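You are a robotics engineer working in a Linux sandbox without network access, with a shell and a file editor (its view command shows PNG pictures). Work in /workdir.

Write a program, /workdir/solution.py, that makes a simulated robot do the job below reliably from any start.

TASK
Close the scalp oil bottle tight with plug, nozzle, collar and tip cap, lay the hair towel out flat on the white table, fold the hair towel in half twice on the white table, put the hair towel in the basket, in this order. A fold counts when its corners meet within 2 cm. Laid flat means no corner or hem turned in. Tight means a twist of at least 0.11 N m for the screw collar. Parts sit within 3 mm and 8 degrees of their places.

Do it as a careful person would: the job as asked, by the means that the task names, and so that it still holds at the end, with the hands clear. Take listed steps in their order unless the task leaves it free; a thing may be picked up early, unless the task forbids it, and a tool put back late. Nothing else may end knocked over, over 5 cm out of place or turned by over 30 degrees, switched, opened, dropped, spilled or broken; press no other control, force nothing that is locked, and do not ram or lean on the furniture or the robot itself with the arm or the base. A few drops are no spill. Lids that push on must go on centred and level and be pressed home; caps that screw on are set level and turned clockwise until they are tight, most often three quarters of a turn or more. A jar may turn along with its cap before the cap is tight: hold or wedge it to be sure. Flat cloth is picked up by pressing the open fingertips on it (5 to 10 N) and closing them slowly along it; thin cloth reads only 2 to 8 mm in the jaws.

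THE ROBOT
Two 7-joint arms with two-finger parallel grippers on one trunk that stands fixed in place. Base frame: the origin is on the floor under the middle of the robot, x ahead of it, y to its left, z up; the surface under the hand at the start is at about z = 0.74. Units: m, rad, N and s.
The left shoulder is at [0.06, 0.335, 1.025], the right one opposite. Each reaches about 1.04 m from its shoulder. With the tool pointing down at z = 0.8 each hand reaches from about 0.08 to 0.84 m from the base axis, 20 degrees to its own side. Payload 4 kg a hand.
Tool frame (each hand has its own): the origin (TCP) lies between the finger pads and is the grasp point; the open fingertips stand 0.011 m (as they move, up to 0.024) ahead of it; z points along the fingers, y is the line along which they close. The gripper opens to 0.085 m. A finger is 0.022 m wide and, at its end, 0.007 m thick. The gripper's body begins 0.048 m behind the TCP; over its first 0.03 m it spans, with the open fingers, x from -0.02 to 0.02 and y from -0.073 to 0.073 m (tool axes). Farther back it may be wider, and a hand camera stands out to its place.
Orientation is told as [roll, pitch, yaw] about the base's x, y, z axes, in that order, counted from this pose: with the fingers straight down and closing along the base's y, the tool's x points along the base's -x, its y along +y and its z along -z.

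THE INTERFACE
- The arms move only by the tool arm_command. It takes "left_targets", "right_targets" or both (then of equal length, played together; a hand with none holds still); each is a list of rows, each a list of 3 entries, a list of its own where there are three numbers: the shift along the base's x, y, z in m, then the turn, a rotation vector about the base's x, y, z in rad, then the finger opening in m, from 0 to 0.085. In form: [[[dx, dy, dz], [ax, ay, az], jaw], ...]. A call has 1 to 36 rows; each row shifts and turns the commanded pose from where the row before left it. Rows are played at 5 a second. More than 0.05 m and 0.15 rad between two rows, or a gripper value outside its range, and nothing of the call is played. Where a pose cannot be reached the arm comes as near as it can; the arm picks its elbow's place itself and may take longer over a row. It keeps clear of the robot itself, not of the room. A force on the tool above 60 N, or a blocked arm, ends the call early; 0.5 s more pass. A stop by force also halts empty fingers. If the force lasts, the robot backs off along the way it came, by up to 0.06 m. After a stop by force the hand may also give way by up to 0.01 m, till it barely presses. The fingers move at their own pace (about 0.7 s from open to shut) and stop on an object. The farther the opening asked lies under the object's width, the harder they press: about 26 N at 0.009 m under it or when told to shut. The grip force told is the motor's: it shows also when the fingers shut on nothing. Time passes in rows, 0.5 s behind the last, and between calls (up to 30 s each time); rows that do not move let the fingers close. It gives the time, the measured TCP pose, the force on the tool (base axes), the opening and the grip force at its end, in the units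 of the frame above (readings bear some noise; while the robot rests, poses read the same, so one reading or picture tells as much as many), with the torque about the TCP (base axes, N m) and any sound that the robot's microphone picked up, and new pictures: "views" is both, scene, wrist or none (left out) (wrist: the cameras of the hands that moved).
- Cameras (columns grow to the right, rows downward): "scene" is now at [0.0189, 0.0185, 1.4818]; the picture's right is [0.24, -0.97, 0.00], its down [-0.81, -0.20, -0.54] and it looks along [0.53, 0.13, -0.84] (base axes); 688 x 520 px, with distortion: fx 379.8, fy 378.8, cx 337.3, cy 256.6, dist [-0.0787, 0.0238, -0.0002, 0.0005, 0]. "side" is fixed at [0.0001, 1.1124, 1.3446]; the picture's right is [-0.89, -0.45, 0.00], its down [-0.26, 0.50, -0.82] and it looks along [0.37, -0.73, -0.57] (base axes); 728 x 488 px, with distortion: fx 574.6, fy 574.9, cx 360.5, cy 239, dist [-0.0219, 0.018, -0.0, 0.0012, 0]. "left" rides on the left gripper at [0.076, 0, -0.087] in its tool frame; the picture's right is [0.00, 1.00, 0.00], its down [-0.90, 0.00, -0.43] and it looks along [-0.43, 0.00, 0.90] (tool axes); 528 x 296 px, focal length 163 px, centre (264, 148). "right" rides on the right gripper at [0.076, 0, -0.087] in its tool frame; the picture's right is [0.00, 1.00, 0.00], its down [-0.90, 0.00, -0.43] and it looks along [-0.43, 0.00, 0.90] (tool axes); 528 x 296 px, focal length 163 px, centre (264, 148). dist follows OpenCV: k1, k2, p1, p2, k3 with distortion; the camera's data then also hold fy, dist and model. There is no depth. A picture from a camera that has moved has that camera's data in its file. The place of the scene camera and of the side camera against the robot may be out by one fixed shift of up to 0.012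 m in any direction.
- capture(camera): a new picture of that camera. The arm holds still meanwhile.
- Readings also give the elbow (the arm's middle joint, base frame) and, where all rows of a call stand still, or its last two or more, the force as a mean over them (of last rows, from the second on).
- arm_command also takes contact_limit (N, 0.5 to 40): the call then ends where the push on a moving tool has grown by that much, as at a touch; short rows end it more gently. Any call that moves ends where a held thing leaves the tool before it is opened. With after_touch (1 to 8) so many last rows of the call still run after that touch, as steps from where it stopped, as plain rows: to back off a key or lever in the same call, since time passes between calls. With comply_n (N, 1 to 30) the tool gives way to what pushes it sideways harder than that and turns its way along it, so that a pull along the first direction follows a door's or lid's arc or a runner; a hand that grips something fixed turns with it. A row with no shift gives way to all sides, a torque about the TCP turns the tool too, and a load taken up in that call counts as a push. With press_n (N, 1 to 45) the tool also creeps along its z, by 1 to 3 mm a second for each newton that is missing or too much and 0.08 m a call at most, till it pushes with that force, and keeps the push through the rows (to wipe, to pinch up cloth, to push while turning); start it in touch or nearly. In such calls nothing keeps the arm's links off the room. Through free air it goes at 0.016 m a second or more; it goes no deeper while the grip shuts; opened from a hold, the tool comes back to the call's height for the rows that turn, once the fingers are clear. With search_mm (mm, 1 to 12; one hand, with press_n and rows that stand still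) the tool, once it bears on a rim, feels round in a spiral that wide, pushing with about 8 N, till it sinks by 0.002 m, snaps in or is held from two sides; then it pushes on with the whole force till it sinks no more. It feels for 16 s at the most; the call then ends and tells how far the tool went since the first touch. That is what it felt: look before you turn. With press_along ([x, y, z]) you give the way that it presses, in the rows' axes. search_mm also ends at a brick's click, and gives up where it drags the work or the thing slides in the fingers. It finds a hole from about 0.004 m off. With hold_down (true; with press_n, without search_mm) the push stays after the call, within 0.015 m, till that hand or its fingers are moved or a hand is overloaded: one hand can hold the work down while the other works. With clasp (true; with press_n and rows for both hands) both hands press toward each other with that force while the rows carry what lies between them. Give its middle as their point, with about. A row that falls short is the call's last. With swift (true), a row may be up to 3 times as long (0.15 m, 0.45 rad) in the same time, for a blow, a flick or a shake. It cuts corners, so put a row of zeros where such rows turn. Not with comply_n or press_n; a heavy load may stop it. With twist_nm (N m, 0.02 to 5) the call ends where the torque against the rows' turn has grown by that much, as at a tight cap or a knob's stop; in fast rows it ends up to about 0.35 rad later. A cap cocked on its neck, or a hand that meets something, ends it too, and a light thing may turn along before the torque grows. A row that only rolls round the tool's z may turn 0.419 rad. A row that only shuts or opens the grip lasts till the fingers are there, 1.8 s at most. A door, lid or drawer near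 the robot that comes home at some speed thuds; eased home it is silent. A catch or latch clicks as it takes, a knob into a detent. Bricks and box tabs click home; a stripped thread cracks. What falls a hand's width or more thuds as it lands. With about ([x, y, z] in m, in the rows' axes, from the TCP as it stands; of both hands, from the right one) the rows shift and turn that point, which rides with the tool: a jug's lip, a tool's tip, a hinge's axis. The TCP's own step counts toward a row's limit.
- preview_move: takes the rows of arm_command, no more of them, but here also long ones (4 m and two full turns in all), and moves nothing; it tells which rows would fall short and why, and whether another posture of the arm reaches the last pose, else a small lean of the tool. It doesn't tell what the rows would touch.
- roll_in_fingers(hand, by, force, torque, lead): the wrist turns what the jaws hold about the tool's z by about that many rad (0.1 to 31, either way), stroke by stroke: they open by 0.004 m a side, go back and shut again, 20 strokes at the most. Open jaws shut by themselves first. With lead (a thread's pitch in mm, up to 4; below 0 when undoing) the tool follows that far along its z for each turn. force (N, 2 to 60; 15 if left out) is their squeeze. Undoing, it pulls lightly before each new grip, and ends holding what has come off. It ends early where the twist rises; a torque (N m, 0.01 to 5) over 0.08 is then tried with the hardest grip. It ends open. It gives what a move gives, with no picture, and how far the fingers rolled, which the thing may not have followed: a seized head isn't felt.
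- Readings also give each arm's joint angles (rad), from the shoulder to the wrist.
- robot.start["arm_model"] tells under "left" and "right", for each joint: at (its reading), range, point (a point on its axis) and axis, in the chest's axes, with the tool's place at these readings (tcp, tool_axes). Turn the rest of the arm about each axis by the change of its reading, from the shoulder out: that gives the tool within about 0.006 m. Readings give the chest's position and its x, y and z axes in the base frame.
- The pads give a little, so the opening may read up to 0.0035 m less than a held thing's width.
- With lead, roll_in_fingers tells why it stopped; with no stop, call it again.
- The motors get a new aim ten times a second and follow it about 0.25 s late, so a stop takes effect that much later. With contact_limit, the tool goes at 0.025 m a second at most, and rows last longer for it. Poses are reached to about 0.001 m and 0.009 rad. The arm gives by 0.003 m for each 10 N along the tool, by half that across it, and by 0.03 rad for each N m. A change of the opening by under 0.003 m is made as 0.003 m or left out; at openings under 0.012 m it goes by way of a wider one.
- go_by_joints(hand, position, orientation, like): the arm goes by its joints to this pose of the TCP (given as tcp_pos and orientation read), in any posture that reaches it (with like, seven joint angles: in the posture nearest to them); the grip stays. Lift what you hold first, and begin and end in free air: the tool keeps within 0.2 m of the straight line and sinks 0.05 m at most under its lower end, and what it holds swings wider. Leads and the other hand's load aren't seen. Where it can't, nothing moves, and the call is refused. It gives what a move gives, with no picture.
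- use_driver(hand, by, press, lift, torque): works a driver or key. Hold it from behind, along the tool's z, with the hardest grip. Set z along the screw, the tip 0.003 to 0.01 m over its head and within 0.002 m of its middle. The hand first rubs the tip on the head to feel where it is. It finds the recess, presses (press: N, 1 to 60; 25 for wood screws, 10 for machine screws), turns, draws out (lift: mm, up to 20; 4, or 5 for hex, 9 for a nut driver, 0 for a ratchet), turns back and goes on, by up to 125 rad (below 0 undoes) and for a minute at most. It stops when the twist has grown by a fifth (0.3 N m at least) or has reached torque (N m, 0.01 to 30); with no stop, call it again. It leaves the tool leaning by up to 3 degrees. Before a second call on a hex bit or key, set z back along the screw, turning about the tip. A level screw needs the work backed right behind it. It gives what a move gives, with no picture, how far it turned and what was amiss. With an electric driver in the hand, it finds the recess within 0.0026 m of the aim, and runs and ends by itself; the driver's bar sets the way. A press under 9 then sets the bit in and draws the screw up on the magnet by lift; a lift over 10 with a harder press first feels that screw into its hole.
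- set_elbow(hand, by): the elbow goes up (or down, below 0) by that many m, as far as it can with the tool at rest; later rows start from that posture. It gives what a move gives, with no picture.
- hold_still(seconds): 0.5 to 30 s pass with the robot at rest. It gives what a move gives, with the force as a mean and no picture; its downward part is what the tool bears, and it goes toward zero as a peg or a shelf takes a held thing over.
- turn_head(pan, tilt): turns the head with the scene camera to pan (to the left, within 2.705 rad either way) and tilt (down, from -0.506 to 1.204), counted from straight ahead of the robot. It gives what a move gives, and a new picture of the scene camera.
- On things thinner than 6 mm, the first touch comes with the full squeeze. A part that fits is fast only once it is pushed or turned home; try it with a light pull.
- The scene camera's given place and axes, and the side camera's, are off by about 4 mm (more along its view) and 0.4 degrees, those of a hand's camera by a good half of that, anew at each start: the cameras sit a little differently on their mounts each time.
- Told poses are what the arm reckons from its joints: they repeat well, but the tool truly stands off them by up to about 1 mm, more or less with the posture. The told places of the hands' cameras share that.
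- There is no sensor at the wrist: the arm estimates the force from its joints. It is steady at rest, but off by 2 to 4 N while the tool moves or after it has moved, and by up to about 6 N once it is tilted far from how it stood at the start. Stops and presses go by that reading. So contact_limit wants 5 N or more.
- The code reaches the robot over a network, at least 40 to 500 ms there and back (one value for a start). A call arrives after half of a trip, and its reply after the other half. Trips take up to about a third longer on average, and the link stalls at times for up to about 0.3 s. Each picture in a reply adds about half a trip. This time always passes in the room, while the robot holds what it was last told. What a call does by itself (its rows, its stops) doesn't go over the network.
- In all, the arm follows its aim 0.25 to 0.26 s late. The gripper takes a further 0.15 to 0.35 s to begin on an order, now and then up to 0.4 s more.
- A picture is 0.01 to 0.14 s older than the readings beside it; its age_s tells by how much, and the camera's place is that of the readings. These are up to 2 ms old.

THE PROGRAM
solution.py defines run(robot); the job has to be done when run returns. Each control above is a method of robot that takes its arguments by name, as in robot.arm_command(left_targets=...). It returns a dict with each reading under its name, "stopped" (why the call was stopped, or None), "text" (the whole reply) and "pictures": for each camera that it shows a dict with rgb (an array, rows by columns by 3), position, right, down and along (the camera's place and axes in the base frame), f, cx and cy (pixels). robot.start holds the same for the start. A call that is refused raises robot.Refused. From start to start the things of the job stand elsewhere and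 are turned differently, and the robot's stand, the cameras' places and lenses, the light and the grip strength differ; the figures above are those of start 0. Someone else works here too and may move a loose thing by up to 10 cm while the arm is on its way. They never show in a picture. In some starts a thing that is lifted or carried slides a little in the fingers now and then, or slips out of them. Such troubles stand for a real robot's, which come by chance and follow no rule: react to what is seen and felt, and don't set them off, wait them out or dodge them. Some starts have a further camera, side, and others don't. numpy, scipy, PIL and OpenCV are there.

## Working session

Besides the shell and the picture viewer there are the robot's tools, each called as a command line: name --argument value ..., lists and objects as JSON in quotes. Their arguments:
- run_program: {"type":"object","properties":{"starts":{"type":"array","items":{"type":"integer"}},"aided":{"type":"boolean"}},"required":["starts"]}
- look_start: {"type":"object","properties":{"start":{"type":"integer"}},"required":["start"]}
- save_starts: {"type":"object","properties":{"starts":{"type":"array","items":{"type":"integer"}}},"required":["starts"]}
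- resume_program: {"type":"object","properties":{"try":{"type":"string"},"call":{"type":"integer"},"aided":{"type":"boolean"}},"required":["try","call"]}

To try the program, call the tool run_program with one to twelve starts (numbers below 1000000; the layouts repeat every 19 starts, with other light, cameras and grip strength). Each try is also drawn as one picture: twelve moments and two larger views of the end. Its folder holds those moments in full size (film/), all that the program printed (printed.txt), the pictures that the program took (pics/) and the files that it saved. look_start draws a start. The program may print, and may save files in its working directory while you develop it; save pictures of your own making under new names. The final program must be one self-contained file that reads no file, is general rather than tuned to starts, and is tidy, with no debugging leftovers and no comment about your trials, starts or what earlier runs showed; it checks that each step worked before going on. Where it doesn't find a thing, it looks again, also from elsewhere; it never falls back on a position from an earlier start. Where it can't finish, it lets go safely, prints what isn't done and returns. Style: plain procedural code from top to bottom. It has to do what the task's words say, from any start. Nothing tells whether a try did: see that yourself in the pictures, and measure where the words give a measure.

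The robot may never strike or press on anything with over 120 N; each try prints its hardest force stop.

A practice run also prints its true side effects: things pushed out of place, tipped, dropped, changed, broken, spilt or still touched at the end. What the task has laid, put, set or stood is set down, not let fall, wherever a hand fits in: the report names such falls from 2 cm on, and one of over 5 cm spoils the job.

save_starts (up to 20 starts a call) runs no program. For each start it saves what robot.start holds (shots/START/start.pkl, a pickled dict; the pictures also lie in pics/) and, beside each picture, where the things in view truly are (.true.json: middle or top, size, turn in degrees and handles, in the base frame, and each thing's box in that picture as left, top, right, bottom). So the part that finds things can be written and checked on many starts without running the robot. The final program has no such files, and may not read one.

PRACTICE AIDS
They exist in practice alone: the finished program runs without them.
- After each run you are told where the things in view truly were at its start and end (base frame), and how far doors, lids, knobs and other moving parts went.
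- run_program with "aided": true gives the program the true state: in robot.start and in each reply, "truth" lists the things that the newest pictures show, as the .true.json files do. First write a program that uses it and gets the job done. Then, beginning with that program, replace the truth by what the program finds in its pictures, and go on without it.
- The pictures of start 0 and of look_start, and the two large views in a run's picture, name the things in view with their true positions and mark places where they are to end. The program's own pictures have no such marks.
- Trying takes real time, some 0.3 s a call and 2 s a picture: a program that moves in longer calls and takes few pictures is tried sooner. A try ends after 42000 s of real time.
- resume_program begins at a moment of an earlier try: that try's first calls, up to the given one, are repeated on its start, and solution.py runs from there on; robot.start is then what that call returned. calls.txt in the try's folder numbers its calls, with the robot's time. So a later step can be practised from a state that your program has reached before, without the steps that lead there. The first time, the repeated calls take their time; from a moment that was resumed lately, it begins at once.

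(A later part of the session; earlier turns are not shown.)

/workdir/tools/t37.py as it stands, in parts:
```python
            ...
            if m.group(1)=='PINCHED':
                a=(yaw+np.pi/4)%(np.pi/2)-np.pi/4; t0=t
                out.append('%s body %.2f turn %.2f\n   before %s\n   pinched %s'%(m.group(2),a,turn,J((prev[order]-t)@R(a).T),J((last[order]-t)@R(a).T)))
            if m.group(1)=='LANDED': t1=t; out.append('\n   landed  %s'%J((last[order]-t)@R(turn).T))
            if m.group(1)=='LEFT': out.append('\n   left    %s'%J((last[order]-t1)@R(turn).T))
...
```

run_program --starts '[99,100,101,102,103,104,105,106,107,108,109,110]' --aided true

```text
start 99: the program ran to its end; ended at 302 s after 84 calls; force stops 0; side effects: none; picture: runs/057_start99/film.png
truly, at the start (base frame, m): scalp oil bottle middle [0.519, 0.526, 0.794], turned -94.0 degrees; nozzle middle [0.446, 0.501, 0.763], turned -94.0 degrees; drip plug middle [0.451, 0.559, 0.753], turned -94.0 degrees; screw collar middle [0.385, 0.508, 0.753], turned -94.0 degrees; tip cap middle [0.391, 0.564, 0.752], turned -94.0 degrees; hair towel middle [0.529, 0.214, 0.766], its own corners [[0.596, 0.286, 0.743], [0.527, 0.228, 0.743], [0.398, 0.289, 0.743], [0.573, 0.166, 0.783]], 20% lying open; white table top [0.665, 0.222, 0.74], turned 90.0 degrees; towel basket top [0.495, -0.138, 0.744], turned -90.0 degrees; basket middle [0.495, -0.138, 0.762], turned -90.0 degrees; small yellow tray middle [0.459, 0.53, 0.745], turned -94.0 degrees
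truly, at the end (base frame, m): scalp oil bottle middle [0.519, 0.526, 0.794], turned -94.0 degrees; nozzle middle [0.446, 0.501, 0.763], turned -94.0 degrees; drip plug middle [0.451, 0.559, 0.753], turned -94.0 degrees; screw collar middle [0.385, 0.508, 0.753], turned -94.0 degrees; tip cap middle [0.391, 0.564, 0.752], turned -94.0 degrees; hair towel middle [0.465, 0.269, 0.752], its own corners [[0.359, 0.335, 0.758], [0.36, 0.337, 0.753], [0.362, 0.327, 0.743], [0.366, 0.322, 0.768]], 27% lying open; white table top [0.665, 0.222, 0.74], turned 90.0 degrees; towel basket top [0.495, -0.138, 0.744], turned -90.0 degrees; small yellow tray middle [0.459, 0.53, 0.745], turned -94.0 degrees; basket middle [0.495, -0.138, 0.762], turned -90.0 degrees; yellow t-shirt middle [0.722, 0.483, 0.772], its own corners (two of the hem, then the upper outer ends) [[0.801, 0.487, 0.741], [0.729, 0.479, 0.741], [0.673, 0.581, 0.741], [0.777, 0.406, 0.741]], the middle of its top edge [0.638, 0.506, 0.745], 21% lying open; mini blender base middle [0.739, -0.053, 0.782], turned -90.0 degrees
The job is done.

start 100: the program ran to its end; ended at 391 s after 118 calls; force stops 0; side effects: none; picture: runs/057_start100/film.png
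truly, at the start (base frame, m): scalp oil bottle middle [0.56, 0.626, 0.794], turned -64.0 degrees; nozzle middle [0.51, 0.569, 0.763], turned -64.0 degrees; drip plug middle [0.485, 0.621, 0.753], turned -64.0 degrees; screw collar middle [0.453, 0.544, 0.753], turned -64.0 degrees; tip cap middle [0.431, 0.595, 0.752], turned -64.0 degrees; hair towel middle [0.579, 0.264, 0.766], its own corners [[0.646, 0.336, 0.743], [0.577, 0.278, 0.743], [0.448, 0.339, 0.743], [0.623, 0.216, 0.783]], 20% lying open; towel basket top [0.545, -0.088, 0.744], turned -90.0 degrees; basket middle [0.545, -0.088, 0.762], turned -90.0 degrees; small yellow tray middle [0.506, 0.6, 0.745], turned -64.0 degrees
truly, at the end (base frame, m): scalp oil bottle middle [0.56, 0.626, 0.794], turned -64.0 degrees; nozzle middle [0.51, 0.569, 0.763], turned -64.0 degrees; drip plug middle [0.485, 0.621, 0.753], turned -64.0 degrees; screw collar middle [0.453, 0.544, 0.753], turned -64.0 degrees; tip cap middle [0.431, 0.595, 0.752], turned -64.0 degrees; hair towel middle [0.569, -0.092, 0.755], its own corners [[0.469, -0.013, 0.757], [0.466, -0.018, 0.752], [0.466, -0.034, 0.747], [0.469, -0.031, 0.766]], 27% lying open; white table top [0.715, 0.272, 0.74], turned 90.0 degrees; towel basket top [0.556, -0.092, 0.744], turned -89.0 degrees; small yellow tray middle [0.506, 0.6, 0.745], turned -64.0 degrees; basket middle [0.556, -0.092, 0.762], turned -89.0 degrees; mini blender base middle [0.791, -0.003, 0.782], turned -90.0 degrees; yellow t-shirt middle [0.772, 0.533, 0.772], its own corners (two of the hem, then the upper outer ends) [[0.851, 0.537, 0.741], [0.779, 0.529, 0.741], [0.723, 0.631, 0.741], [0.827, 0.456, 0.741]], the middle of its top edge [0.688, 0.556, 0.745], 21%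 lying open
The job is done.

start 101: the program ran to its end; ended at 279 s after 83 calls; force stops 0; side effects: none; picture: runs/057_start101/film.png
truly, at the start (base frame, m): scalp oil bottle middle [0.557, 0.481, 0.794], turned -91.0 degrees; nozzle middle [0.487, 0.452, 0.763], turned -91.0 degrees; drip plug middle [0.488, 0.51, 0.753], turned -91.0 degrees; screw collar middle [0.425, 0.455, 0.753], turned -91.0 degrees; tip cap middle [0.428, 0.511, 0.752], turned -91.0 degrees; hair towel middle [0.529, 0.164, 0.766], its own corners [[0.596, 0.236, 0.743], [0.527, 0.178, 0.743], [0.398, 0.239, 0.743], [0.573, 0.116, 0.783]], 20% lying open; white table top [0.665, 0.172, 0.74], turned 90.0 degrees; towel basket top [0.495, -0.188, 0.744], turned -90.0 degrees; basket middle [0.495, -0.188, 0.762], turned -90.0 degrees; small yellow tray middle [0.497, 0.482, 0.745], turned -91.0 degrees
truly, at the end (base frame, m): scalp oil bottle middle [0.557, 0.481, 0.794], turned -91.0 degrees; nozzle middle [0.487, 0.452, 0.763], turned -91.0 degrees; drip plug middle [0.488, 0.51, 0.753], turned -91.0 degrees; screw collar middle [0.425, 0.455, 0.753], turned -91.0 degrees; tip cap middle [0.428, 0.511, 0.752], turned -91.0 degrees; hair towel middle [0.474, 0.221, 0.752], its own corners [[0.371, 0.291, 0.759], [0.369, 0.29, 0.753], [0.371, 0.28, 0.743], [0.378, 0.278, 0.767]], 27% lying open; white table top [0.665, 0.172, 0.74], turned 90.0 degrees; towel basket top [0.495, -0.188, 0.744], turned -90.0 degrees; small yellow tray middle [0.497, 0.482, 0.745], turned -91.0 degrees; basket middle [0.495, -0.188, 0.762], turned -90.0 degrees; yellow t-shirt middle [0.722, 0.433, 0.772], its own corners (two of the hem, then the upper outer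 ends) [[0.801, 0.437, 0.741], [0.729, 0.429, 0.741], [0.673, 0.531, 0.741], [0.777, 0.356, 0.741]], the middle of its top edge [0.638, 0.456, 0.745], 21% lying open; mini blender base middle [0.739, -0.103, 0.782], turned -90.0 degrees
The job is done.

start 102: the program ran to its end; ended at 393 s after 119 calls; force stops 0; side effects: none; picture: runs/057_start102/film.png
truly, at the start (base frame, m): scalp oil bottle middle [0.492, 0.481, 0.794], turned -86.0 degrees; nozzle middle [0.424, 0.446, 0.763], turned -86.0 degrees; drip plug middle [0.42, 0.503, 0.753], turned -86.0 degrees; screw collar middle [0.362, 0.443, 0.753], turned -86.0 degrees; tip cap middle [0.36, 0.499, 0.752], turned -86.0 degrees; hair towel middle [0.479, 0.164, 0.766], its own corners [[0.546, 0.236, 0.743], [0.477, 0.178, 0.743], [0.348, 0.239, 0.743], [0.523, 0.116, 0.783]], 20% lying open; white table top [0.615, 0.172, 0.74], turned 90.0 degrees; towel basket top [0.445, -0.188, 0.744], turned -90.0 degrees; small yellow tray middle [0.432, 0.476, 0.745], turned -86.0 degrees; basket middle [0.445, -0.188, 0.762], turned -90.0 degrees; mini blender base middle [0.689, -0.103, 0.782], turned -90.0 degrees
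truly, at the end (base frame, m): scalp oil bottle middle [0.492, 0.481, 0.794], turned -86.0 degrees; nozzle middle [0.424, 0.446, 0.763], turned -86.0 degrees; drip plug middle [0.42, 0.503, 0.753], turned -86.0 degrees; screw collar middle [0.362, 0.443, 0.753], turned -86.0 degrees; tip cap middle [0.36, 0.499, 0.752], turned -86.0 degrees; hair towel middle [0.466, -0.193, 0.755], its own corners [[0.366, -0.111, 0.756], [0.365, -0.11, 0.75], [0.368, -0.125, 0.747], [0.371, -0.135, 0.766]], 28% lying open; white table top [0.615, 0.172, 0.74], turned 90.0 degrees; towel basket top [0.456, -0.188, 0.744], turned -89.0 degrees; small yellow tray middle [0.432, 0.476, 0.745], turned -86.0 degrees; yellow t-shirt middle [0.672, 0.433, 0.772], its own corners (two of the hem, then the upper outer ends) [[0.751, 0.437, 0.741], [0.679, 0.429, 0.741], [0.623, 0.531, 0.741], [0.727, 0.356, 0.741]], the middle of its top edge [0.588, 0.456, 0.745], 21% lying open; basket middle [0.456, -0.188, 0.762], turned -89.0 degrees; mini blender base middle [0.691, -0.103, 0.782], turned -90.0 degrees
The job is done.

start 103: the program ran to its end; ended at 535 s after 181 calls; force stops 0; side effects: none; picture: runs/057_start103/film.png
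truly, at the start (base frame, m): scalp oil bottle middle [0.529, 0.418, 0.794], turned -103.0 degrees; nozzle middle [0.454, 0.404, 0.763], turned -103.0 degrees; drip plug middle [0.467, 0.46, 0.753], turned -103.0 degrees; screw collar middle [0.394, 0.419, 0.753], turned -103.0 degrees; tip cap middle [0.408, 0.473, 0.752], turned -103.0 degrees; hair towel middle [0.529, 0.114, 0.766], its own corners [[0.596, 0.186, 0.743], [0.527, 0.128, 0.743], [0.398, 0.189, 0.743], [0.573, 0.066, 0.783]], 20% lying open; white table top [0.665, 0.122, 0.74], turned 90.0 degrees; towel basket top [0.495, -0.238, 0.744], turned -90.0 degrees; small yellow tray middle [0.471, 0.431, 0.745], turned -103.0 degrees; basket middle [0.495, -0.238, 0.762], turned -90.0 degrees; yellow t-shirt middle [0.722, 0.383, 0.772], its own corners (two of the hem, then the upper outer ends) [[0.801, 0.388, 0.741], [0.729, 0.379, 0.741], [0.673, 0.481, 0.741], [0.777, 0.306, 0.741]], the middle of its top edge [0.638, 0.406, 0.745], 21% lying open
truly, at the end (base frame, m): scalp oil bottle middle [0.529, 0.418, 0.794], turned -103.0 degrees; nozzle middle [0.454, 0.404, 0.763], turned -103.0 degrees; drip plug middle [0.467, 0.46, 0.753], turned -103.0 degrees; screw collar middle [0.394, 0.419, 0.753], turned -103.0 degrees; tip cap middle [0.408, 0.473, 0.752], turned -103.0 degrees; hair towel middle [0.499, -0.246, 0.756], its own corners [[0.407, -0.168, 0.766], [0.395, -0.19, 0.747], [0.402, -0.171, 0.747], [0.408, -0.163, 0.75]], 27% lying open; white table top [0.665, 0.122, 0.74], turned 90.0 degrees; towel basket top [0.505, -0.244, 0.744], turned -89.0 degrees; small yellow tray middle [0.471, 0.431, 0.745], turned -103.0 degrees; basket middle [0.505, -0.244, 0.762], turned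 -89.0 degrees; yellow t-shirt middle [0.722, 0.383, 0.772], its own corners (two of the hem, then the upper outer ends) [[0.801, 0.388, 0.741], [0.729, 0.379, 0.741], [0.673, 0.481, 0.741], [0.777, 0.306, 0.741]], the middle of its top edge [0.638, 0.406, 0.745], 21% lying open; mini blender base middle [0.74, -0.153, 0.782], turned -90.0 degrees
The job is done.

start 104: the program ran to its end; ended at 347 s after 118 calls; force stops 0; side effects: none; picture: runs/057_start104/film.png
truly, at the start (base frame, m): scalp oil bottle middle [0.543, 0.455, 0.794], turned -75.0 degrees; nozzle middle [0.483, 0.408, 0.763], turned -75.0 degrees; drip plug middle [0.468, 0.464, 0.753], turned -75.0 degrees; screw collar middle [0.423, 0.394, 0.753], turned -75.0 degrees; tip cap middle [0.41, 0.449, 0.752], turned -75.0 degrees; hair towel middle [0.529, 0.114, 0.766], its own corners [[0.596, 0.186, 0.743], [0.527, 0.128, 0.743], [0.398, 0.189, 0.743], [0.573, 0.066, 0.783]], 20% lying open; white table top [0.665, 0.122, 0.74], turned 90.0 degrees; towel basket top [0.495, -0.238, 0.744], turned -90.0 degrees; small yellow tray middle [0.485, 0.44, 0.745], turned -75.0 degrees; yellow t-shirt middle [0.722, 0.383, 0.772], its own corners (two of the hem, then the upper outer ends) [[0.801, 0.387, 0.741], [0.729, 0.379, 0.741], [0.673, 0.481, 0.741], [0.777, 0.306, 0.741]], the middle of its top edge [0.638, 0.406, 0.745], 21% lying open; basket middle [0.495, -0.238, 0.762], turned -90.0 degrees
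truly, at the end (base frame, m): scalp oil bottle middle [0.543, 0.455, 0.794], turned -75.0 degrees; nozzle middle [0.483, 0.408, 0.763], turned -75.0 degrees; drip plug middle [0.468, 0.464, 0.753], turned -75.0 degrees; screw collar middle [0.423, 0.394, 0.753], turned -75.0 degrees; tip cap middle [0.41, 0.449, 0.752], turned -75.0 degrees; hair towel middle [0.504, -0.235, 0.755], its own corners [[0.405, -0.158, 0.758], [0.401, -0.162, 0.749], [0.399, -0.175, 0.747], [0.403, -0.181, 0.767]], 28% lying open; white table top [0.665, 0.122, 0.74], turned 90.0 degrees; towel basket top [0.505, -0.242, 0.744], turned -90.0 degrees; small yellow tray middle [0.485, 0.44, 0.745], turned -75.0 degrees; basket middle [0.505, -0.242, 0.762], turned -90.0 degrees; yellow t-shirt middle [0.722, 0.383, 0.772], its own corners (two of the hem, then the upper outer ends) [[0.801, 0.387, 0.741], [0.729, 0.379, 0.741], [0.673, 0.481, 0.741], [0.777, 0.306, 0.741]], the middle of its top edge [0.638, 0.406, 0.745], 21% lying open; mini blender base middle [0.74, -0.153, 0.782], turned -90.0 degrees
The job is done.

start 105: the program ran to its end; ended at 269 s after 84 calls; force stops 0; side effects: none; picture: runs/057_start105/film.png
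truly, at the start (base frame, m): scalp oil bottle middle [0.5, 0.528, 0.794], turned -98.0 degrees; nozzle middle [0.427, 0.508, 0.763], turned -98.0 degrees; drip plug middle [0.435, 0.565, 0.753], turned -98.0 degrees; screw collar middle [0.366, 0.518, 0.753], turned -98.0 degrees; tip cap middle [0.375, 0.574, 0.752], turned -98.0 degrees; hair towel middle [0.529, 0.214, 0.766], its own corners [[0.596, 0.286, 0.743], [0.527, 0.228, 0.743], [0.398, 0.289, 0.743], [0.573, 0.166, 0.783]], 20% lying open; white table top [0.665, 0.222, 0.74], turned 90.0 degrees; towel basket top [0.495, -0.138, 0.744], turned -90.0 degrees; small yellow tray middle [0.441, 0.536, 0.745], turned -98.0 degrees; basket middle [0.495, -0.138, 0.762], turned -90.0 degrees; yellow t-shirt middle [0.722, 0.483, 0.772], its own corners (two of the hem, then the upper outer ends) [[0.801, 0.487, 0.741], [0.729, 0.479, 0.741], [0.673, 0.581, 0.741], [0.777, 0.406, 0.741]], the middle of its top edge [0.638, 0.506, 0.745], 21% lying open
truly, at the end (base frame, m): scalp oil bottle middle [0.5, 0.528, 0.794], turned -98.0 degrees; nozzle middle [0.427, 0.508, 0.763], turned -98.0 degrees; drip plug middle [0.435, 0.565, 0.753], turned -98.0 degrees; screw collar middle [0.366, 0.518, 0.753], turned -98.0 degrees; tip cap middle [0.375, 0.574, 0.752], turned -98.0 degrees; hair towel middle [0.474, 0.275, 0.752], its own corners [[0.372, 0.346, 0.754], [0.374, 0.349, 0.748], [0.373, 0.337, 0.743], [0.377, 0.342, 0.76]], 27% lying open; white table top [0.665, 0.222, 0.74], turned 90.0 degrees; towel basket top [0.495, -0.138, 0.744], turned -90.0 degrees; small yellow tray middle [0.441, 0.536, 0.745], turned -98.0 degrees; basket middle [0.495, -0.138, 0.762], turned -90.0 degrees; yellow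 t-shirt middle [0.722, 0.483, 0.772], its own corners (two of the hem, then the upper outer ends) [[0.801, 0.487, 0.741], [0.729, 0.479, 0.741], [0.673, 0.581, 0.741], [0.777, 0.406, 0.741]], the middle of its top edge [0.638, 0.506, 0.745], 21% lying open; mini blender base middle [0.739, -0.053, 0.782], turned -90.0 degrees
The job is done.

start 106: the program ran to its end; ended at 258 s after 83 calls; force stops 0; side effects: none; picture: runs/057_start106/film.png
truly, at the start (base frame, m): scalp oil bottle middle [0.508, 0.348, 0.794], turned -103.0 degrees; nozzle middle [0.433, 0.334, 0.763], turned -103.0 degrees; drip plug middle [0.445, 0.39, 0.753], turned -103.0 degrees; screw collar middle [0.373, 0.349, 0.753], turned -103.0 degrees; tip cap middle [0.387, 0.403, 0.752], turned -103.0 degrees; hair towel middle [0.529, 0.064, 0.766], its own corners [[0.596, 0.136, 0.743], [0.527, 0.078, 0.743], [0.398, 0.139, 0.743], [0.573, 0.016, 0.783]], 20% lying open; white table top [0.665, 0.072, 0.74], turned 90.0 degrees; towel basket top [0.495, -0.288, 0.744], turned -90.0 degrees; small yellow tray middle [0.449, 0.361, 0.745], turned -103.0 degrees; yellow t-shirt middle [0.722, 0.333, 0.772], its own corners (two of the hem, then the upper outer ends) [[0.801, 0.337, 0.741], [0.729, 0.329, 0.741], [0.673, 0.431, 0.741], [0.777, 0.256, 0.741]], the middle of its top edge [0.638, 0.356, 0.745], 21% lying open; basket middle [0.495, -0.288, 0.762], turned -90.0 degrees
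truly, at the end (base frame, m): scalp oil bottle middle [0.508, 0.348, 0.794], turned -103.0 degrees; nozzle middle [0.433, 0.334, 0.763], turned -103.0 degrees; drip plug middle [0.445, 0.39, 0.753], turned -103.0 degrees; screw collar middle [0.373, 0.349, 0.753], turned -103.0 degrees; tip cap middle [0.387, 0.403, 0.752], turned -103.0 degrees; hair towel middle [0.468, 0.125, 0.752], its own corners [[0.364, 0.192, 0.759], [0.364, 0.197, 0.748], [0.366, 0.183, 0.743], [0.375, 0.185, 0.763]], 26% lying open; white table top [0.665, 0.072, 0.74], turned 90.0 degrees; towel basket top [0.495, -0.288, 0.744], turned -90.0 degrees; small yellow tray middle [0.449, 0.361, 0.745], turned -103.0 degrees; basket middle [0.495, -0.288, 0.762], turned -90.0 degrees; yellow t-shirt middle [0.722, 0.333, 0.772], its own corners (two of the hem, then the upper outer ends) [[0.801, 0.337, 0.741], [0.729, 0.329, 0.741], [0.673, 0.431, 0.741], [0.777, 0.256, 0.741]], the middle of its top edge [0.638, 0.356, 0.745], 21% lying open; mini blender base middle [0.739, -0.203, 0.782], turned -90.0 degrees
The job is done.

start 107: the program ran to its end; ended at 346 s after 119 calls; force stops 0; side effects: none; picture: runs/057_start107/film.png
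truly, at the start (base frame, m): scalp oil bottle middle [0.51, 0.457, 0.794], turned -82.0 degrees; nozzle middle [0.445, 0.418, 0.763], turned -82.0 degrees; drip plug middle [0.437, 0.475, 0.753], turned -82.0 degrees; screw collar middle [0.383, 0.411, 0.753], turned -82.0 degrees; tip cap middle [0.378, 0.467, 0.752], turned -82.0 degrees; hair towel middle [0.529, 0.114, 0.766], its own corners [[0.596, 0.186, 0.743], [0.527, 0.128, 0.743], [0.398, 0.189, 0.743], [0.573, 0.066, 0.783]], 20% lying open; white table top [0.665, 0.122, 0.74], turned 90.0 degrees; towel basket top [0.486, -0.233, 0.744], turned -91.0 degrees; small yellow tray middle [0.451, 0.449, 0.745], turned -82.0 degrees; yellow t-shirt middle [0.722, 0.383, 0.772], its own corners (two of the hem, then the upper outer ends) [[0.801, 0.387, 0.741], [0.729, 0.379, 0.741], [0.673, 0.481, 0.741], [0.777, 0.306, 0.741]], the middle of its top edge [0.638, 0.406, 0.745], 21% lying open
truly, at the end (base frame, m): scalp oil bottle middle [0.51, 0.457, 0.794], turned -82.0 degrees; nozzle middle [0.445, 0.418, 0.763], turned -82.0 degrees; drip plug middle [0.437, 0.475, 0.753], turned -82.0 degrees; screw collar middle [0.383, 0.411, 0.753], turned -82.0 degrees; tip cap middle [0.378, 0.467, 0.752], turned -82.0 degrees; hair towel middle [0.489, -0.232, 0.757], its own corners [[0.399, -0.16, 0.764], [0.406, -0.177, 0.75], [0.383, -0.178, 0.747], [0.396, -0.174, 0.783]], 26% lying open; white table top [0.665, 0.122, 0.74], turned 90.0 degrees; towel basket top [0.5, -0.244, 0.744], turned -89.0 degrees; small yellow tray middle [0.451, 0.449, 0.745], turned -82.0 degrees; basket middle [0.5, -0.244, 0.762], turned -89.0 degrees; yellow t-shirt middle [0.722, 0.383, 0.772], its own corners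 (two of the hem, then the upper outer ends) [[0.801, 0.387, 0.741], [0.729, 0.379, 0.741], [0.673, 0.481, 0.741], [0.777, 0.306, 0.741]], the middle of its top edge [0.638, 0.406, 0.745], 21% lying open; mini blender base middle [0.74, -0.153, 0.782], turned -90.0 degrees
The job is done.

start 108: the program ran to its end; ended at 353 s after 119 calls; force stops 0; side effects: none; picture: runs/057_start108/film.png
truly, at the start (base frame, m): scalp oil bottle middle [0.514, 0.553, 0.794], turned -80.0 degrees; nozzle middle [0.451, 0.511, 0.763], turned -80.0 degrees; drip plug middle [0.44, 0.568, 0.753], turned -80.0 degrees; screw collar middle [0.389, 0.502, 0.753], turned -80.0 degrees; tip cap middle [0.381, 0.557, 0.752], turned -80.0 degrees; hair towel middle [0.529, 0.214, 0.766], its own corners [[0.596, 0.286, 0.743], [0.527, 0.228, 0.743], [0.398, 0.289, 0.743], [0.573, 0.166, 0.783]], 20% lying open; white table top [0.665, 0.222, 0.74], turned 90.0 degrees; towel basket top [0.484, -0.136, 0.744], turned -91.0 degrees; small yellow tray middle [0.455, 0.542, 0.745], turned -80.0 degrees; basket middle [0.484, -0.136, 0.762], turned -91.0 degrees; yellow t-shirt middle [0.722, 0.483, 0.772], its own corners (two of the hem, then the upper outer ends) [[0.801, 0.487, 0.741], [0.729, 0.479, 0.741], [0.673, 0.581, 0.741], [0.777, 0.406, 0.741]], the middle of its top edge [0.638, 0.506, 0.745], 21% lying open; mini blender base middle [0.739, -0.053, 0.782], turned -90.0 degrees
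truly, at the end (base frame, m): scalp oil bottle middle [0.514, 0.553, 0.794], turned -80.0 degrees; nozzle middle [0.451, 0.511, 0.763], turned -80.0 degrees; drip plug middle [0.44, 0.568, 0.753], turned -80.0 degrees; screw collar middle [0.389, 0.502, 0.753], turned -80.0 degrees; tip cap middle [0.381, 0.557, 0.752], turned -80.0 degrees; hair towel middle [0.495, -0.139, 0.756], its own corners [[0.402, -0.065, 0.759], [0.425, -0.089, 0.752], [0.388, -0.082, 0.747], [0.401, -0.074, 0.767]], 27% lying open; white table top [0.665, 0.222, 0.74], turned 90.0 degrees; towel basket top [0.503, -0.148, 0.744], turned -90.0 degrees; small yellow tray middle [0.455, 0.542, 0.745], turned -80.0 degrees; basket middle [0.503, -0.148, 0.762], turned -90.0 degrees; yellow t-shirt middle [0.722, 0.483, 0.772], its own corners (two of the hem, then the upper outer ends) [[0.801, 0.487, 0.741], [0.729, 0.479, 0.741], [0.673, 0.581, 0.741], [0.777, 0.406, 0.741]], the middle of its top edge [0.638, 0.506, 0.745], 21% lying open; mini blender base middle [0.739, -0.053, 0.782], turned -90.0 degrees
The job is done.

start 109: the program ran to its end; ended at 267 s after 83 calls; force stops 0; side effects: none; picture: runs/057_start109/film.png
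truly, at the start (base frame, m): scalp oil bottle middle [0.64, 0.533, 0.794], turned -86.0 degrees; nozzle middle [0.572, 0.497, 0.763], turned -86.0 degrees; drip plug middle [0.568, 0.555, 0.753], turned -86.0 degrees; screw collar middle [0.51, 0.495, 0.753], turned -86.0 degrees; tip cap middle [0.508, 0.551, 0.752], turned -86.0 degrees; hair towel middle [0.629, 0.214, 0.766], its own corners [[0.696, 0.286, 0.743], [0.627, 0.228, 0.743], [0.498, 0.289, 0.743], [0.673, 0.166, 0.783]], 20% lying open; towel basket top [0.595, -0.138, 0.744], turned -90.0 degrees; small yellow tray middle [0.58, 0.528, 0.745], turned -86.0 degrees; basket middle [0.595, -0.138, 0.762], turned -90.0 degrees
truly, at the end (base frame, m): scalp oil bottle middle [0.64, 0.533, 0.794], turned -86.0 degrees; nozzle middle [0.572, 0.497, 0.763], turned -86.0 degrees; drip plug middle [0.568, 0.555, 0.753], turned -86.0 degrees; screw collar middle [0.51, 0.495, 0.753], turned -86.0 degrees; tip cap middle [0.508, 0.551, 0.752], turned -86.0 degrees; hair towel middle [0.576, 0.278, 0.752], its own corners [[0.476, 0.352, 0.757], [0.475, 0.351, 0.749], [0.477, 0.347, 0.743], [0.471, 0.339, 0.759]], 26% lying open; white table top [0.765, 0.222, 0.74], turned 90.0 degrees; towel basket top [0.595, -0.138, 0.744], turned -90.0 degrees; small yellow tray middle [0.58, 0.528, 0.745], turned -86.0 degrees; basket middle [0.595, -0.138, 0.762], turned -90.0 degrees; mini blender base middle [0.839, -0.053, 0.782], turned -90.0 degrees; yellow t-shirt middle [0.822, 0.483, 0.772], its own corners (two of the hem, then the upper outer ends) [[0.901, 0.487, 0.741], [0.829, 0.479, 0.741], [0.773, 0.581, 0.741], [0.877, 0.406, 0.741]], the middle of its top edge [0.738, 0.506, 0.745], 21% lying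 open
The job is done.

start 110: the program ran to its end; ended at 280 s after 83 calls; force stops 0; side effects: none; picture: runs/057_start110/film.png
truly, at the start (base frame, m): scalp oil bottle middle [0.548, 0.555, 0.794], turned -101.0 degrees; nozzle middle [0.474, 0.54, 0.763], turned -101.0 degrees; drip plug middle [0.485, 0.597, 0.753], turned -101.0 degrees; screw collar middle [0.413, 0.554, 0.753], turned -101.0 degrees; tip cap middle [0.427, 0.609, 0.752], turned -101.0 degrees; hair towel middle [0.529, 0.264, 0.766], its own corners [[0.596, 0.336, 0.743], [0.527, 0.278, 0.743], [0.398, 0.339, 0.743], [0.573, 0.216, 0.783]], 20% lying open; white table top [0.665, 0.272, 0.74], turned 90.0 degrees; towel basket top [0.495, -0.088, 0.744], turned -90.0 degrees; small yellow tray middle [0.49, 0.567, 0.745], turned -101.0 degrees; basket middle [0.495, -0.088, 0.762], turned -90.0 degrees; yellow t-shirt middle [0.722, 0.533, 0.772], its own corners (two of the hem, then the upper outer ends) [[0.801, 0.537, 0.741], [0.729, 0.529, 0.741], [0.673, 0.631, 0.741], [0.777, 0.456, 0.741]], the middle of its top edge [0.638, 0.556, 0.745], 21% lying open
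truly, at the end (base frame, m): scalp oil bottle middle [0.548, 0.555, 0.794], turned -101.0 degrees; nozzle middle [0.474, 0.54, 0.763], turned -101.0 degrees; drip plug middle [0.485, 0.597, 0.753], turned -101.0 degrees; screw collar middle [0.413, 0.554, 0.753], turned -101.0 degrees; tip cap middle [0.427, 0.609, 0.752], turned -101.0 degrees; hair towel middle [0.485, 0.326, 0.752], its own corners [[0.387, 0.409, 0.763], [0.39, 0.404, 0.756], [0.383, 0.389, 0.747], [0.392, 0.391, 0.765]], 27% lying open; white table top [0.665, 0.272, 0.74], turned 90.0 degrees; towel basket top [0.495, -0.088, 0.744], turned -90.0 degrees; small yellow tray middle [0.49, 0.567, 0.745], turned -101.0 degrees; basket middle [0.495, -0.088, 0.762], turned -90.0 degrees; yellow t-shirt middle [0.722, 0.533, 0.772], its own corners (two of the hem, then the upper outer ends) [[0.801, 0.537, 0.741], [0.729, 0.529, 0.741], [0.673, 0.631, 0.741], [0.777, 0.456, 0.741]], the middle of its top edge [0.638, 0.556, 0.745], 21% lying open; mini blender base middle [0.739, -0.003, 0.782], turned -90.0 degrees
The job is done.
```

```bash
cd /workdir; python3 tools/t36.py 057
```

```text
99 3 T D N? STOP L FLAT@192 o2103 D1[223,297,219,306],0048 D2[232,152,225,154],0079 MISSED 
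     F1 L[-2,10] R[-2,15] 
     F2 w7.1 z[-7,-23] land w6.0 tcp[26,-25] -> x[-2,3,2] y[11,5,-3] z[3,9,17,27] =15 ST[1.0, 12.5] 
     S48 w11.2 z[-30,-12,13,20] land w11.2 z[-29,-12,13,20] -> x[-2,-3,4] y[10,8,-5] z[3,13,18,28] =16   dx[0,-6,2] dy[-1,3,-2]
100 0 T D N? L FLAT@188 o2103 D1[221,298,221,306],0067 D2[23,15,218,158],0072 MISSED MISSED 
     F1 L[-1,6] R[1,12] 
     F2 w6.8 z[-4,-9] land w4.8 tcp[27,-27] -> x[-1,0,7] y[7,13,-3] z[3,9,17,21] =17 ST[7.5, 22.5] 
     S28 w14.8 z[-30,-28,-24,27] land w10.4 z[-38,-31,-31,27] -> x[0,6,-5] y[11,17,2] z[7,12,13,24] =19   dx[1,6,-12] dy[4,4,5] 
     S48 w10.8 z[-28,-13,-9,10] land w10.8 z[-28,-13,-9,10] -> x[1,2,-2] y[13,18,2] z[7,12,17,26] =18   dx[1,-4,3] dy[2,1,0] 
     S28 w14.0 z[-24,-17,-5,23] land w12.4 z[-26,-17,2,25] -> x[6,13,12] y[13,18,2] z[7,13,15,24] =22   dx[5,11,14] dy[0,0,0] 
     S48 w10.8 z[-26,-12,15,15] land w10.8 z[-26,-12,15,15] -> x[0,3,3] y[16,21,3] z[7,12,17,26] =21   dx[-6,-10,-9] dy[3,3,1]
101 3 T D N? L FLAT@183 o2103 D1[222,297,22,303],0051 D2[229,151,226,154],0084 MISSED 
     F1 L[-1,12] R[0,15] 
     F2 w7.3 z[-5,-25] land w5.1 tcp[26,-22] -> x[-1,7,4] y[12,7,2] z[3,8,17,30] =12 ST[1.0, 12.5] 
     S48 w10.8 z[-25,-11,18,25] land w10.8 z[-25,-11,18,25] -> x[-2,0,7] y[10,11,-2] z[3,13,19,27] =15   dx[-1,-7,3] dy[-2,4,-4]
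102 1 T D STOP N? L FLAT@190 o2103 D1[224,297,22,302],0043 D2[232,148,222,155],0071 MISSED MISSED 
     F1 L[-4,10] R[-1,12] 
     F2 w6.4 z[-3,-8] land w4.8 tcp[24,-28] -> x[-3,-3,2] y[9,8,-8] z[3,9,15,23] =18 ST[5.0, 20.5] 
     S48 w13.2 z[-28,-18,-2,17] land w12.3 z[-28,-18,-2,16] -> x[-9,-6,-5] y[12,13,-6] z[7,14,19,28] =19   dx[-6,-3,-7] dy[3,5,2] 
     S28 w15.1 z[-26,-8,4,29] land w12.9 z[-25,-4,7,31] -> x[-3,2,0] y[14,14,-6] z[7,14,18,28] =20   dx[6,8,5] dy[2,1,0] 
     S48 w12.3 z[-25,-17,9,18] land w12.3 z[-25,-17,9,18] -> x[-2,1,4] y[15,13,-6] z[7,10,18,28] =22   dx[1,-1,4] dy[1,-1,0] 
     S28 w12.9 z[-25,-24,-2,24] land w12.9 z[-25,-24,-2,24] -> x[-3,-2,3] y[15,14,-10] z[7,10,16,26] =26   dx[-1,-3,-1] dy[0,1,-4]
103 2 T D N? L FLAT@164 o2103 RECOVER D1[5,091,329,247],0794 T D N? L FLAT@366 o1230 D1[222,299,221,302],0054 D2[232,154,227,154],0063 MISSED MISSED 
     F1 L[308,123] R[198,210] 
     F1 L[-1,7] R[1,16] 
     F2 w8.6 z[7,-23] land w6.6 tcp[27,-23] -> x[-1,0,-1] y[8,18,10] z[3,7,12,28] =18 ST[0.0, 4.0] 
     S28 w15.6 z[-27,-17,-11,35] land w14.0 z[-27,-15,-9,32] -> x[5,10,9] y[10,20,13] z[7,9,12,26] =22   dx[6,10,10] dy[2,2,3] 
     S48 w12.5 z[-23,-16,-12,15] land w12.5 z[-23,-16,-12,15] -> x[4,8,8] y[11,18,11] z[7,9,14,29] =20   dx[-1,-2,-1] dy[1,-2,-2] 
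     S28 w14.4 z[-23,-18,-11,30] land w13.3 z[-24,-18,-11,24] -> x[5,13,12] y[19,26,22] z[7,7,9,27] =29   dx[1,5,4] dy[8,8,11] 
     S48 w11.7 z[-24,-23,-18,16] land w11.7 z[-24,-23,-18,16] -> x[7,13,12] y[19,27,22] z[7,7,10,26] =30   dx[2,0,0] dy[0,1,0]
104 0 T D N? L FLAT@174 o2103 D1[221,299,222,297],004 D2[232,145,23,155],0095 MISSED MISSED 
     F1 L[-7,5] R[-1,12] 
     F2 w10.8 z[-10,-16] land w10.4 tcp[24,-26] -> x[-7,-2,-4] y[5,7,-14] z[3,9,20,27] =21 ST[0.0, 21.5] 
     S28 w15.2 z[-28,-25,22,32] land w12.8 z[-28,-21,25,30] -> x[2,10,4] y[6,9,-11] z[7,12,20,29] =21   dx[9,12,8] dy[1,2,3] 
     S48 w12.8 z[-24,-18,14,19] land w12.8 z[-24,-18,14,19] -> x[-1,3,1] y[6,9,-11] z[7,13,19,27] =20   dx[-3,-7,-3] dy[0,0,0] 
     S28 w14.0 z[-23,-25,31,28] land w12.8 z[-23,-22,30,28] -> x[7,15,12] y[13,17,-6] z[7,11,17,27] =23   dx[8,12,11] dy[7,8,5] 
     S48 w12.4 z[-25,-24,13,11] land w12.4 z[-25,-24,13,11] -> x[2,6,4] y[13,17,-6] z[7,9,18,27] =23   dx[-5,-9,-8] dy[0,0,0]
105 3 T D STOP N? L FLAT@172 o2103 D1[223,297,222,306],006 D2[231,153,218,154],0066 MISSED 
     F1 L[2,14] R[-4,16] 
     F2 w7.6 z[-5,-4] land w6.0 tcp[28,-22] -> x[2,0,6] y[14,10,6] z[3,9,15,21] =14 ST[1.0, 10.0] 
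     S48 w12.8 z[-25,-18,-10,21] land w12.8 z[-25,-18,-10,21] -> x[1,-1,4] y[12,9,5] z[3,8,14,20] =12   dx[-1,-1,-2] dy[-2,-1,-1]
106 3 T D N? L FLAT@165 o2103 D1[225,297,219,308],0069 D2[228,15,223,156],0074 MISSED 
     F1 L[-2,16] R[-5,18] 
     F2 w7.6 z[-6,-11] land w5.3 tcp[27,-16] -> x[-2,0,13] y[16,9,4] z[3,7,17,25] =19 ST[12.0, 15.0] 
     S48 w12.4 z[-25,-19,14,14] land w12.4 z[-25,-19,14,14] -> x[-2,-2,9] y[14,9,2] z[3,8,19,23] =16   dx[0,-2,-4] dy[-2,0,-2]
107 2 T D N? STOP L FLAT@169 o2103 D1[224,298,22,301],0038 D2[233,149,222,157],0077 MISSED MISSED 
     F1 L[-1,13] R[0,12] 
     F2 w6.4 z[-3,-22] land w6.1 tcp[24,-22] -> x[-2,3,6] y[14,17,10] z[3,9,16,28] =17 ST[3.0, 6.0] 
     S28 w16.0 z[-25,-19,-5,36] land w13.6 z[-26,-22,-2,32] -> x[5,13,11] y[12,16,10] z[7,13,18,30] =21   dx[7,10,5] dy[-2,-1,0] 
     S48 w11.5 z[-27,-7,8,19] land w11.5 z[-27,-7,8,19] -> x[2,8,10] y[7,17,10] z[7,16,20,29] =19   dx[-3,-5,-1] dy[-5,1,0] 
     S28 w14.1 z[-23,-25,28,31] land w12.8 z[-23,-21,31,28] -> x[-1,10,11] y[14,22,12] z[7,13,16,28] =24   dx[-3,2,1] dy[7,5,2] 
     S48 w9.1 z[-29,-29,-8,16] land w9.1 z[-29,-29,-8,16] -> x[23,16,13] y[1,18,4] z[7,10,24,43] =24   dx[24,6,2] dy[-13,-4,-8]
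108 0 T D N? STOP L FLAT@179 o2103 D1[223,295,22,308],0058 D2[229,156,225,152],0081 MISSED MISSED 
     F1 L[2,15] R[-3,17] 
     F2 w6.5 z[-10,-7] land w5.7 tcp[26,-17] -> x[2,6,4] y[15,11,8] z[3,11,18,23] =15 ST[1.0, 7.0] 
     S28 w15.9 z[-25,-26,28,32] land w12.7 z[-24,-22,26,30] -> x[2,8,9] y[16,18,11] z[7,11,20,26] =20   dx[0,2,5] dy[1,7,3] 
     S48 w12.4 z[-26,-22,17,21] land w12.4 z[-26,-22,17,21] -> x[2,4,7] y[16,17,9] z[7,10,22,26] =17   dx[0,-4,-2] dy[0,-1,-2] 
     S28 w13.5 z[-26,-24,-8,26] land w11.9 z[-26,-22,-6,25] -> x[2,7,7] y[18,20,13] z[7,7,17,24] =21   dx[0,3,0] dy[2,3,4] 
     S48 w10.5 z[-29,-28,-18,0] land w10.5 z[-29,-28,-18,0] -> x[37,14,13] y[-7,17,8] z[7,12,19,27] =38   dx[35,7,6] dy[-25,-3,-5]
109 0 T D N? L FLAT@168 o2103 D1[225,297,22,308],0047 D2[232,152,223,158],0084 MISSED 
     F1 L[-2,11] R[-1,15] 
     F2 w6.7 z[-7,-25] land w5.1 tcp[23,-25] -> x[-1,-1,-2] y[12,8,-2] z[3,10,16,26] =14 ST[-0.0, 12.5] 
     S28 w9.9 z[-30,-28,15,13] land w9.9 z[-30,-28,15,13] -> x[-2,-1,-6] y[4,5,-8] z[3,9,17,19] =14   dx[-1,0,-4] dy[-8,-3,-6]
110 3 T D N? L FLAT@181 o2103 D1[221,296,22,304],0039 D2[23,152,22,155],0068 MISSED 
     F1 L[1,12] R[0,14] 
     F2 w6.7 z[-5,-11] land w4.8 tcp[28,-26] -> x[2,7,9] y[12,13,-2] z[3,8,14,23] =16 ST[7.5, 19.5] 
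     S48 w10.3 z[-24,-13,17,17] land w10.3 z[-24,-13,17,17] -> x[7,4,9] y[15,20,2] z[7,16,23,25] =20   dx[5,-3,0] dy[3,7,4]
```

```bash
cd /workdir && sed -i 's|a=(yaw+np.pi/4)%(np.pi/2)-np.pi/4; t0=t|a=(yaw+np.pi)%np.pi-np.pi/2; t0=t; sl=int(m.group(2)[1:] or 0)/100 if m.group(2)[0]=="S" else 0|; s|@R(turn).T|@R(turn-sl).T|g; s|out.append(.%s body|out.append('"'"'\\n %s body|' tools/t37.py && python3 tools/t37.py 057 | grep -v "^$" | awk '/^[0-9]/{n=0} /body/{n++} n<=2' | head -90
```

```text
99 
 S48 body -0.46 turn -0.03
   before [[-44,-1,-29],[-51,8,-23],[-44,5,-15],[-41,-2,-5]]
   pinched [[1,0,-30],[-1,12,-12],[-7,5,13],[-3,0,20]] 
   landed  [[1,0,-29],[-2,12,-12],[-7,5,13],[-3,-1,20]] 
   left    [[-37,6,-29],[-43,13,-19],[-43,11,-14],[-31,3,-4]]
100 
 S28 body -0.48 turn 0.00
   before [[-55,4,-29],[-59,10,-23],[-61,15,-15],[-48,4,-11]]
   pinched [[-4,12,-30],[-4,20,-28],[-2,28,-24],[-12,8,27]] 
   landed  [[-19,-4,-38],[-9,13,-31],[-6,21,-31],[-4,19,27]] 
   left    [[-47,26,-44],[-50,37,-39],[-46,44,-38],[-52,27,-27]] 
 S48 body -0.59 turn 0.00
   before [[-36,-2,-31],[-42,8,-26],[-41,16,-25],[-42,-3,-14]]
   pinched [[1,0,-28],[-1,8,-13],[-5,15,-9],[-7,-1,10]] 
   landed  [[1,0,-28],[0,8,-13],[-3,15,-9],[-8,-1,10]] 
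   left    [[-29,8,-31],[-34,20,-26],[-35,24,-21],[-31,8,-12]] 
101 
 S48 body -0.49 turn -0.03
   before [[-47,-3,-28],[-53,7,-23],[-44,6,-14],[-44,0,-1]]
   pinched [[1,-4,-25],[-2,9,-11],[-7,5,18],[-4,7,25]] 
   landed  [[1,-4,-25],[-2,9,-11],[-7,5,18],[-4,7,25]] 
   left    [[-39,3,-28],[-45,11,-18],[-44,13,-12],[-32,5,-4]]
102 
 S48 body -0.50 turn -0.03
   before [[-42,2,-28],[-49,9,-22],[-49,8,-16],[-37,-4,-8]]
   pinched [[0,-1,-28],[-1,10,-18],[-4,16,-2],[-2,-5,17]] 
   landed  [[-6,-2,-28],[-5,9,-18],[-4,16,-2],[2,-5,16]] 
   left    [[-43,2,-45],[-56,8,-38],[-54,11,-33],[-44,-5,-24]] 
 S28 body -0.20 turn -0.03
   before [[-44,27,-29],[-55,37,-22],[-53,38,-17],[-48,20,-8]]
   pinched [[-6,27,-26],[-20,30,-8],[-18,31,4],[-7,15,29]] 
   landed  [[-10,25,-25],[-20,32,-4],[-13,31,7],[1,16,31]] 
   left    [[-57,28,-45],[-65,40,-38],[-60,42,-34],[-56,22,-24]] 
103 
 S28 body -0.28 turn 0.00
   before [[-50,23,-27],[-53,31,-23],[-55,40,-18],[-54,33,-2]]
   pinched [[-1,23,-27],[-8,31,-17],[-12,41,-11],[3,28,35]] 
   landed  [[-10,23,-27],[-10,31,-15],[-15,40,-9],[14,28,32]] 
   left    [[-60,28,-45],[-58,38,-43],[-56,49,-40],[-55,42,-26]] 
 S48 body -0.62 turn 0.00
   before [[-44,-7,-28],[-46,4,-26],[-48,15,-23],[-44,9,-9]]
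   pinched [[1,-7,-23],[-2,4,-16],[-4,18,-12],[-3,23,15]] 
   landed  [[0,-7,-23],[-1,4,-16],[-2,18,-12],[1,23,15]] 
   left    [[-32,1,-28],[-34,13,-26],[-33,21,-21],[-30,15,-6]] 
104 
 S28 body -0.19 turn 0.00
   before [[-47,32,-28],[-55,35,-22],[-50,38,-11],[-48,17,-4]]
   pinched [[-5,32,-28],[-17,30,-25],[-13,39,22],[1,23,32]] 
   landed  [[-12,31,-28],[-21,32,-21],[5,43,25],[8,22,30]] 
   left    [[-63,36,-45],[-63,42,-40],[-56,47,-32],[-57,26,-23]] 
 S48 body -0.60 turn 0.00
   before [[-46,3,-28],[-48,9,-23],[-43,16,-15],[-37,-3,-6]]
   pinched [[1,2,-24],[-1,12,-18],[-9,15,14],[-1,-3,19]] 
   landed  [[1,2,-24],[1,12,-18],[-7,16,14],[-1,-3,19]] 
   left    [[-31,12,-28],[-35,17,-22],[-33,21,-16],[-25,3,-8]] 
105 
 S48 body -0.45 turn 0.00
   before [[-47,-2,-28],[-51,11,-22],[-51,7,-16],[-44,6,-10]]
   pinched [[0,-1,-25],[-1,13,-18],[-3,9,-10],[-6,15,21]] 
   landed  [[0,-1,-25],[-1,13,-18],[-4,9,-10],[-7,15,21]] 
   left    [[-39,5,-28],[-43,16,-23],[-44,12,-17],[-37,11,-11]]
106 
 S48 body -0.48 turn -0.03
   before [[-42,-6,-29],[-51,7,-25],[-46,2,-15],[-32,4,-7]]
   pinched [[1,-5,-25],[0,11,-19],[-7,14,14],[-1,8,14]] 
   landed  [[2,-5,-25],[-1,11,-19],[-8,14,14],[-1,8,14]] 
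   left    [[-34,1,-29],[-43,13,-24],[-40,8,-13],[-27,8,-9]]
107 
 S28 body -0.33 turn 0.00
   before [[-51,19,-29],[-57,31,-23],[-53,36,-16],[-48,30,-4]]
   pinched [[1,20,-25],[-15,31,-19],[-18,35,-5],[4,29,36]] 
   landed  [[-6,19,-26],[-20,29,-22],[-19,35,-2],[4,34,32]] 
   left    [[-60,29,-45],[-59,42,-39],[-52,48,-34],[-53,42,-22]] 
 S48 body -0.61 turn 0.00
   before [[-41,-6,-29],[-44,7,-23],[-40,15,-18],[-38,9,-6]]
   pinched [[2,-7,-27],[-3,2,-7],[-7,20,8],[-2,13,19]] 
   landed  [[1,-8,-27],[-2,2,-7],[-4,21,8],[0,13,19]] 
   left    [[-25,4,-29],[-26,11,-20],[-25,23,-16],[-20,18,-7]] 
108 
 S28 body -0.31 turn 0.00
   before [[-53,20,-29],[-55,35,-21],[-50,32,-14],[-51,29,-9]]
   pinched [[1,20,-25],[-10,36,-26],[1,35,28],[2,27,32]] 
   landed  [[-4,21,-24],[-16,35,-22],[6,38,26],[6,30,30]] 
   left    [[-61,27,-45],[-63,43,-41],[-58,47,-32],[-55,40,-26]] 
 S48 body -0.61 turn 0.00
   before [[-41,-6,-28],[-49,9,-24],[-45,14,-15],[-40,9,-9]]
   pinched [[1,-4,-26],[1,11,-22],[-10,18,17],[-3,14,21]] 
   landed  [[0,-4,-26],[2,11,-22],[-7,19,17],[-2,14,21]] 
   left    [[-32,3,-28],[-38,19,-25],[-37,20,-13],[-30,15,-9]] 
```

```bash
cd /workdir && ls runs/057_start99/pics | tail; ls runs/057_start104/pics | tail -44 | grep png | tr '\n' ' '; grep -n "RECOVER" -B12 -A3 runs/057_start103/log.txt | cut -c1-250
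```

```text
108_right.json
108_right.png
109_right.json
109_right.png
112_right.json
112_right.png
113_left.json
113_left.png
113_right.json
113_right.png
112_right.png 115_right.png 116_left.png 116_right.png 117_right.png 121_right.png 122_right.png 125_right.png 126_left.png 126_right.png 127_right.png 131_right.png 136_right.png 139_right.png 140_left.png 140_right.png 142_right.png 145_right.png 146_right.png 149_right.png 150_left.png 150_right.png 51-shape? 0 [0.447 0.29  0.45  0.294] 0.0063
52-FLAT 163.7
53-   gaps [-0.5  2.5 -1.   0. ] [346.5 236.9]
54-   gaps [ 0.  -2.5  0.   0. ] [343.3 -57.2]
55-pinched t 177.3 r 1567 l [0.3585, 0.2091, 0.7671, -1.575, -0.004, -0.006] F [2.3, 0.7, 7.8] w 0.0043 11.0
56-pinched t 177.3 r 1567 r [0.3553, -0.0281, 0.7668, -1.572, 0.009, -0.01] F [2.3, 0.8, 7.5] w 0.0047 24.5
57-carry 178.2 [([0.354, 0.211, 0.792, -1.574, 0.004, 0.007], 0.0039, [1.2, -0.2, -1.2]), ([0.352, -0.033, 0.79, -1.572, -0.003, 0.004], 0.0047, [-0.7, 0.7, -1.5])]
58-carry 183.0 [([0.28, 0.202, 1.204, -1.574, -0.002, -0.002], 0.0035, [-0.2, -2.1, -0.4]), ([0.277, -0.041, 1.204, -1.564, 0.005, -0.011], 0.0047, [1.6, 2.3, -1.9])]
59-carry 193.9 [([0.548, 0.201, 0.915, -1.571, -0.0, -0.004], 0.0035, [1.1, -1.3, -0.1]), ([0.546, -0.04, 0.915, -1.564, 0.004, -0.002], 0.0047, [-0.4, 0.7, -0.6])]
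60-   carried 193.9 [[544, -65, 893], [549, 219, 907], [299, 197, 745], [324, -97, 749]] 0.63 top 0.911
61-   gaps [  nan -23.    nan  -3.5] [363.7 202.4]
62-   gaps [53.  24.5 -9.5  4.5] [320.2 -97.1]
63:RECOVER
64-carry 203.1 [([0.386, -0.022, 1.279, -1.575, -0.204, -0.186], 0.0035, [-0.1, -0.9, -0.9])]
65-carry 210.2 [([0.743, 0.209, 0.775, -1.564, -0.009, -0.001], 0.0035, [0.1, 1.8, 0.1])]
66-   look 6 215.6 [[639, 150, 743], [749, 222, 750], [441, 99, 743], [441, -60, 744]] 0.39 top 0.782
```

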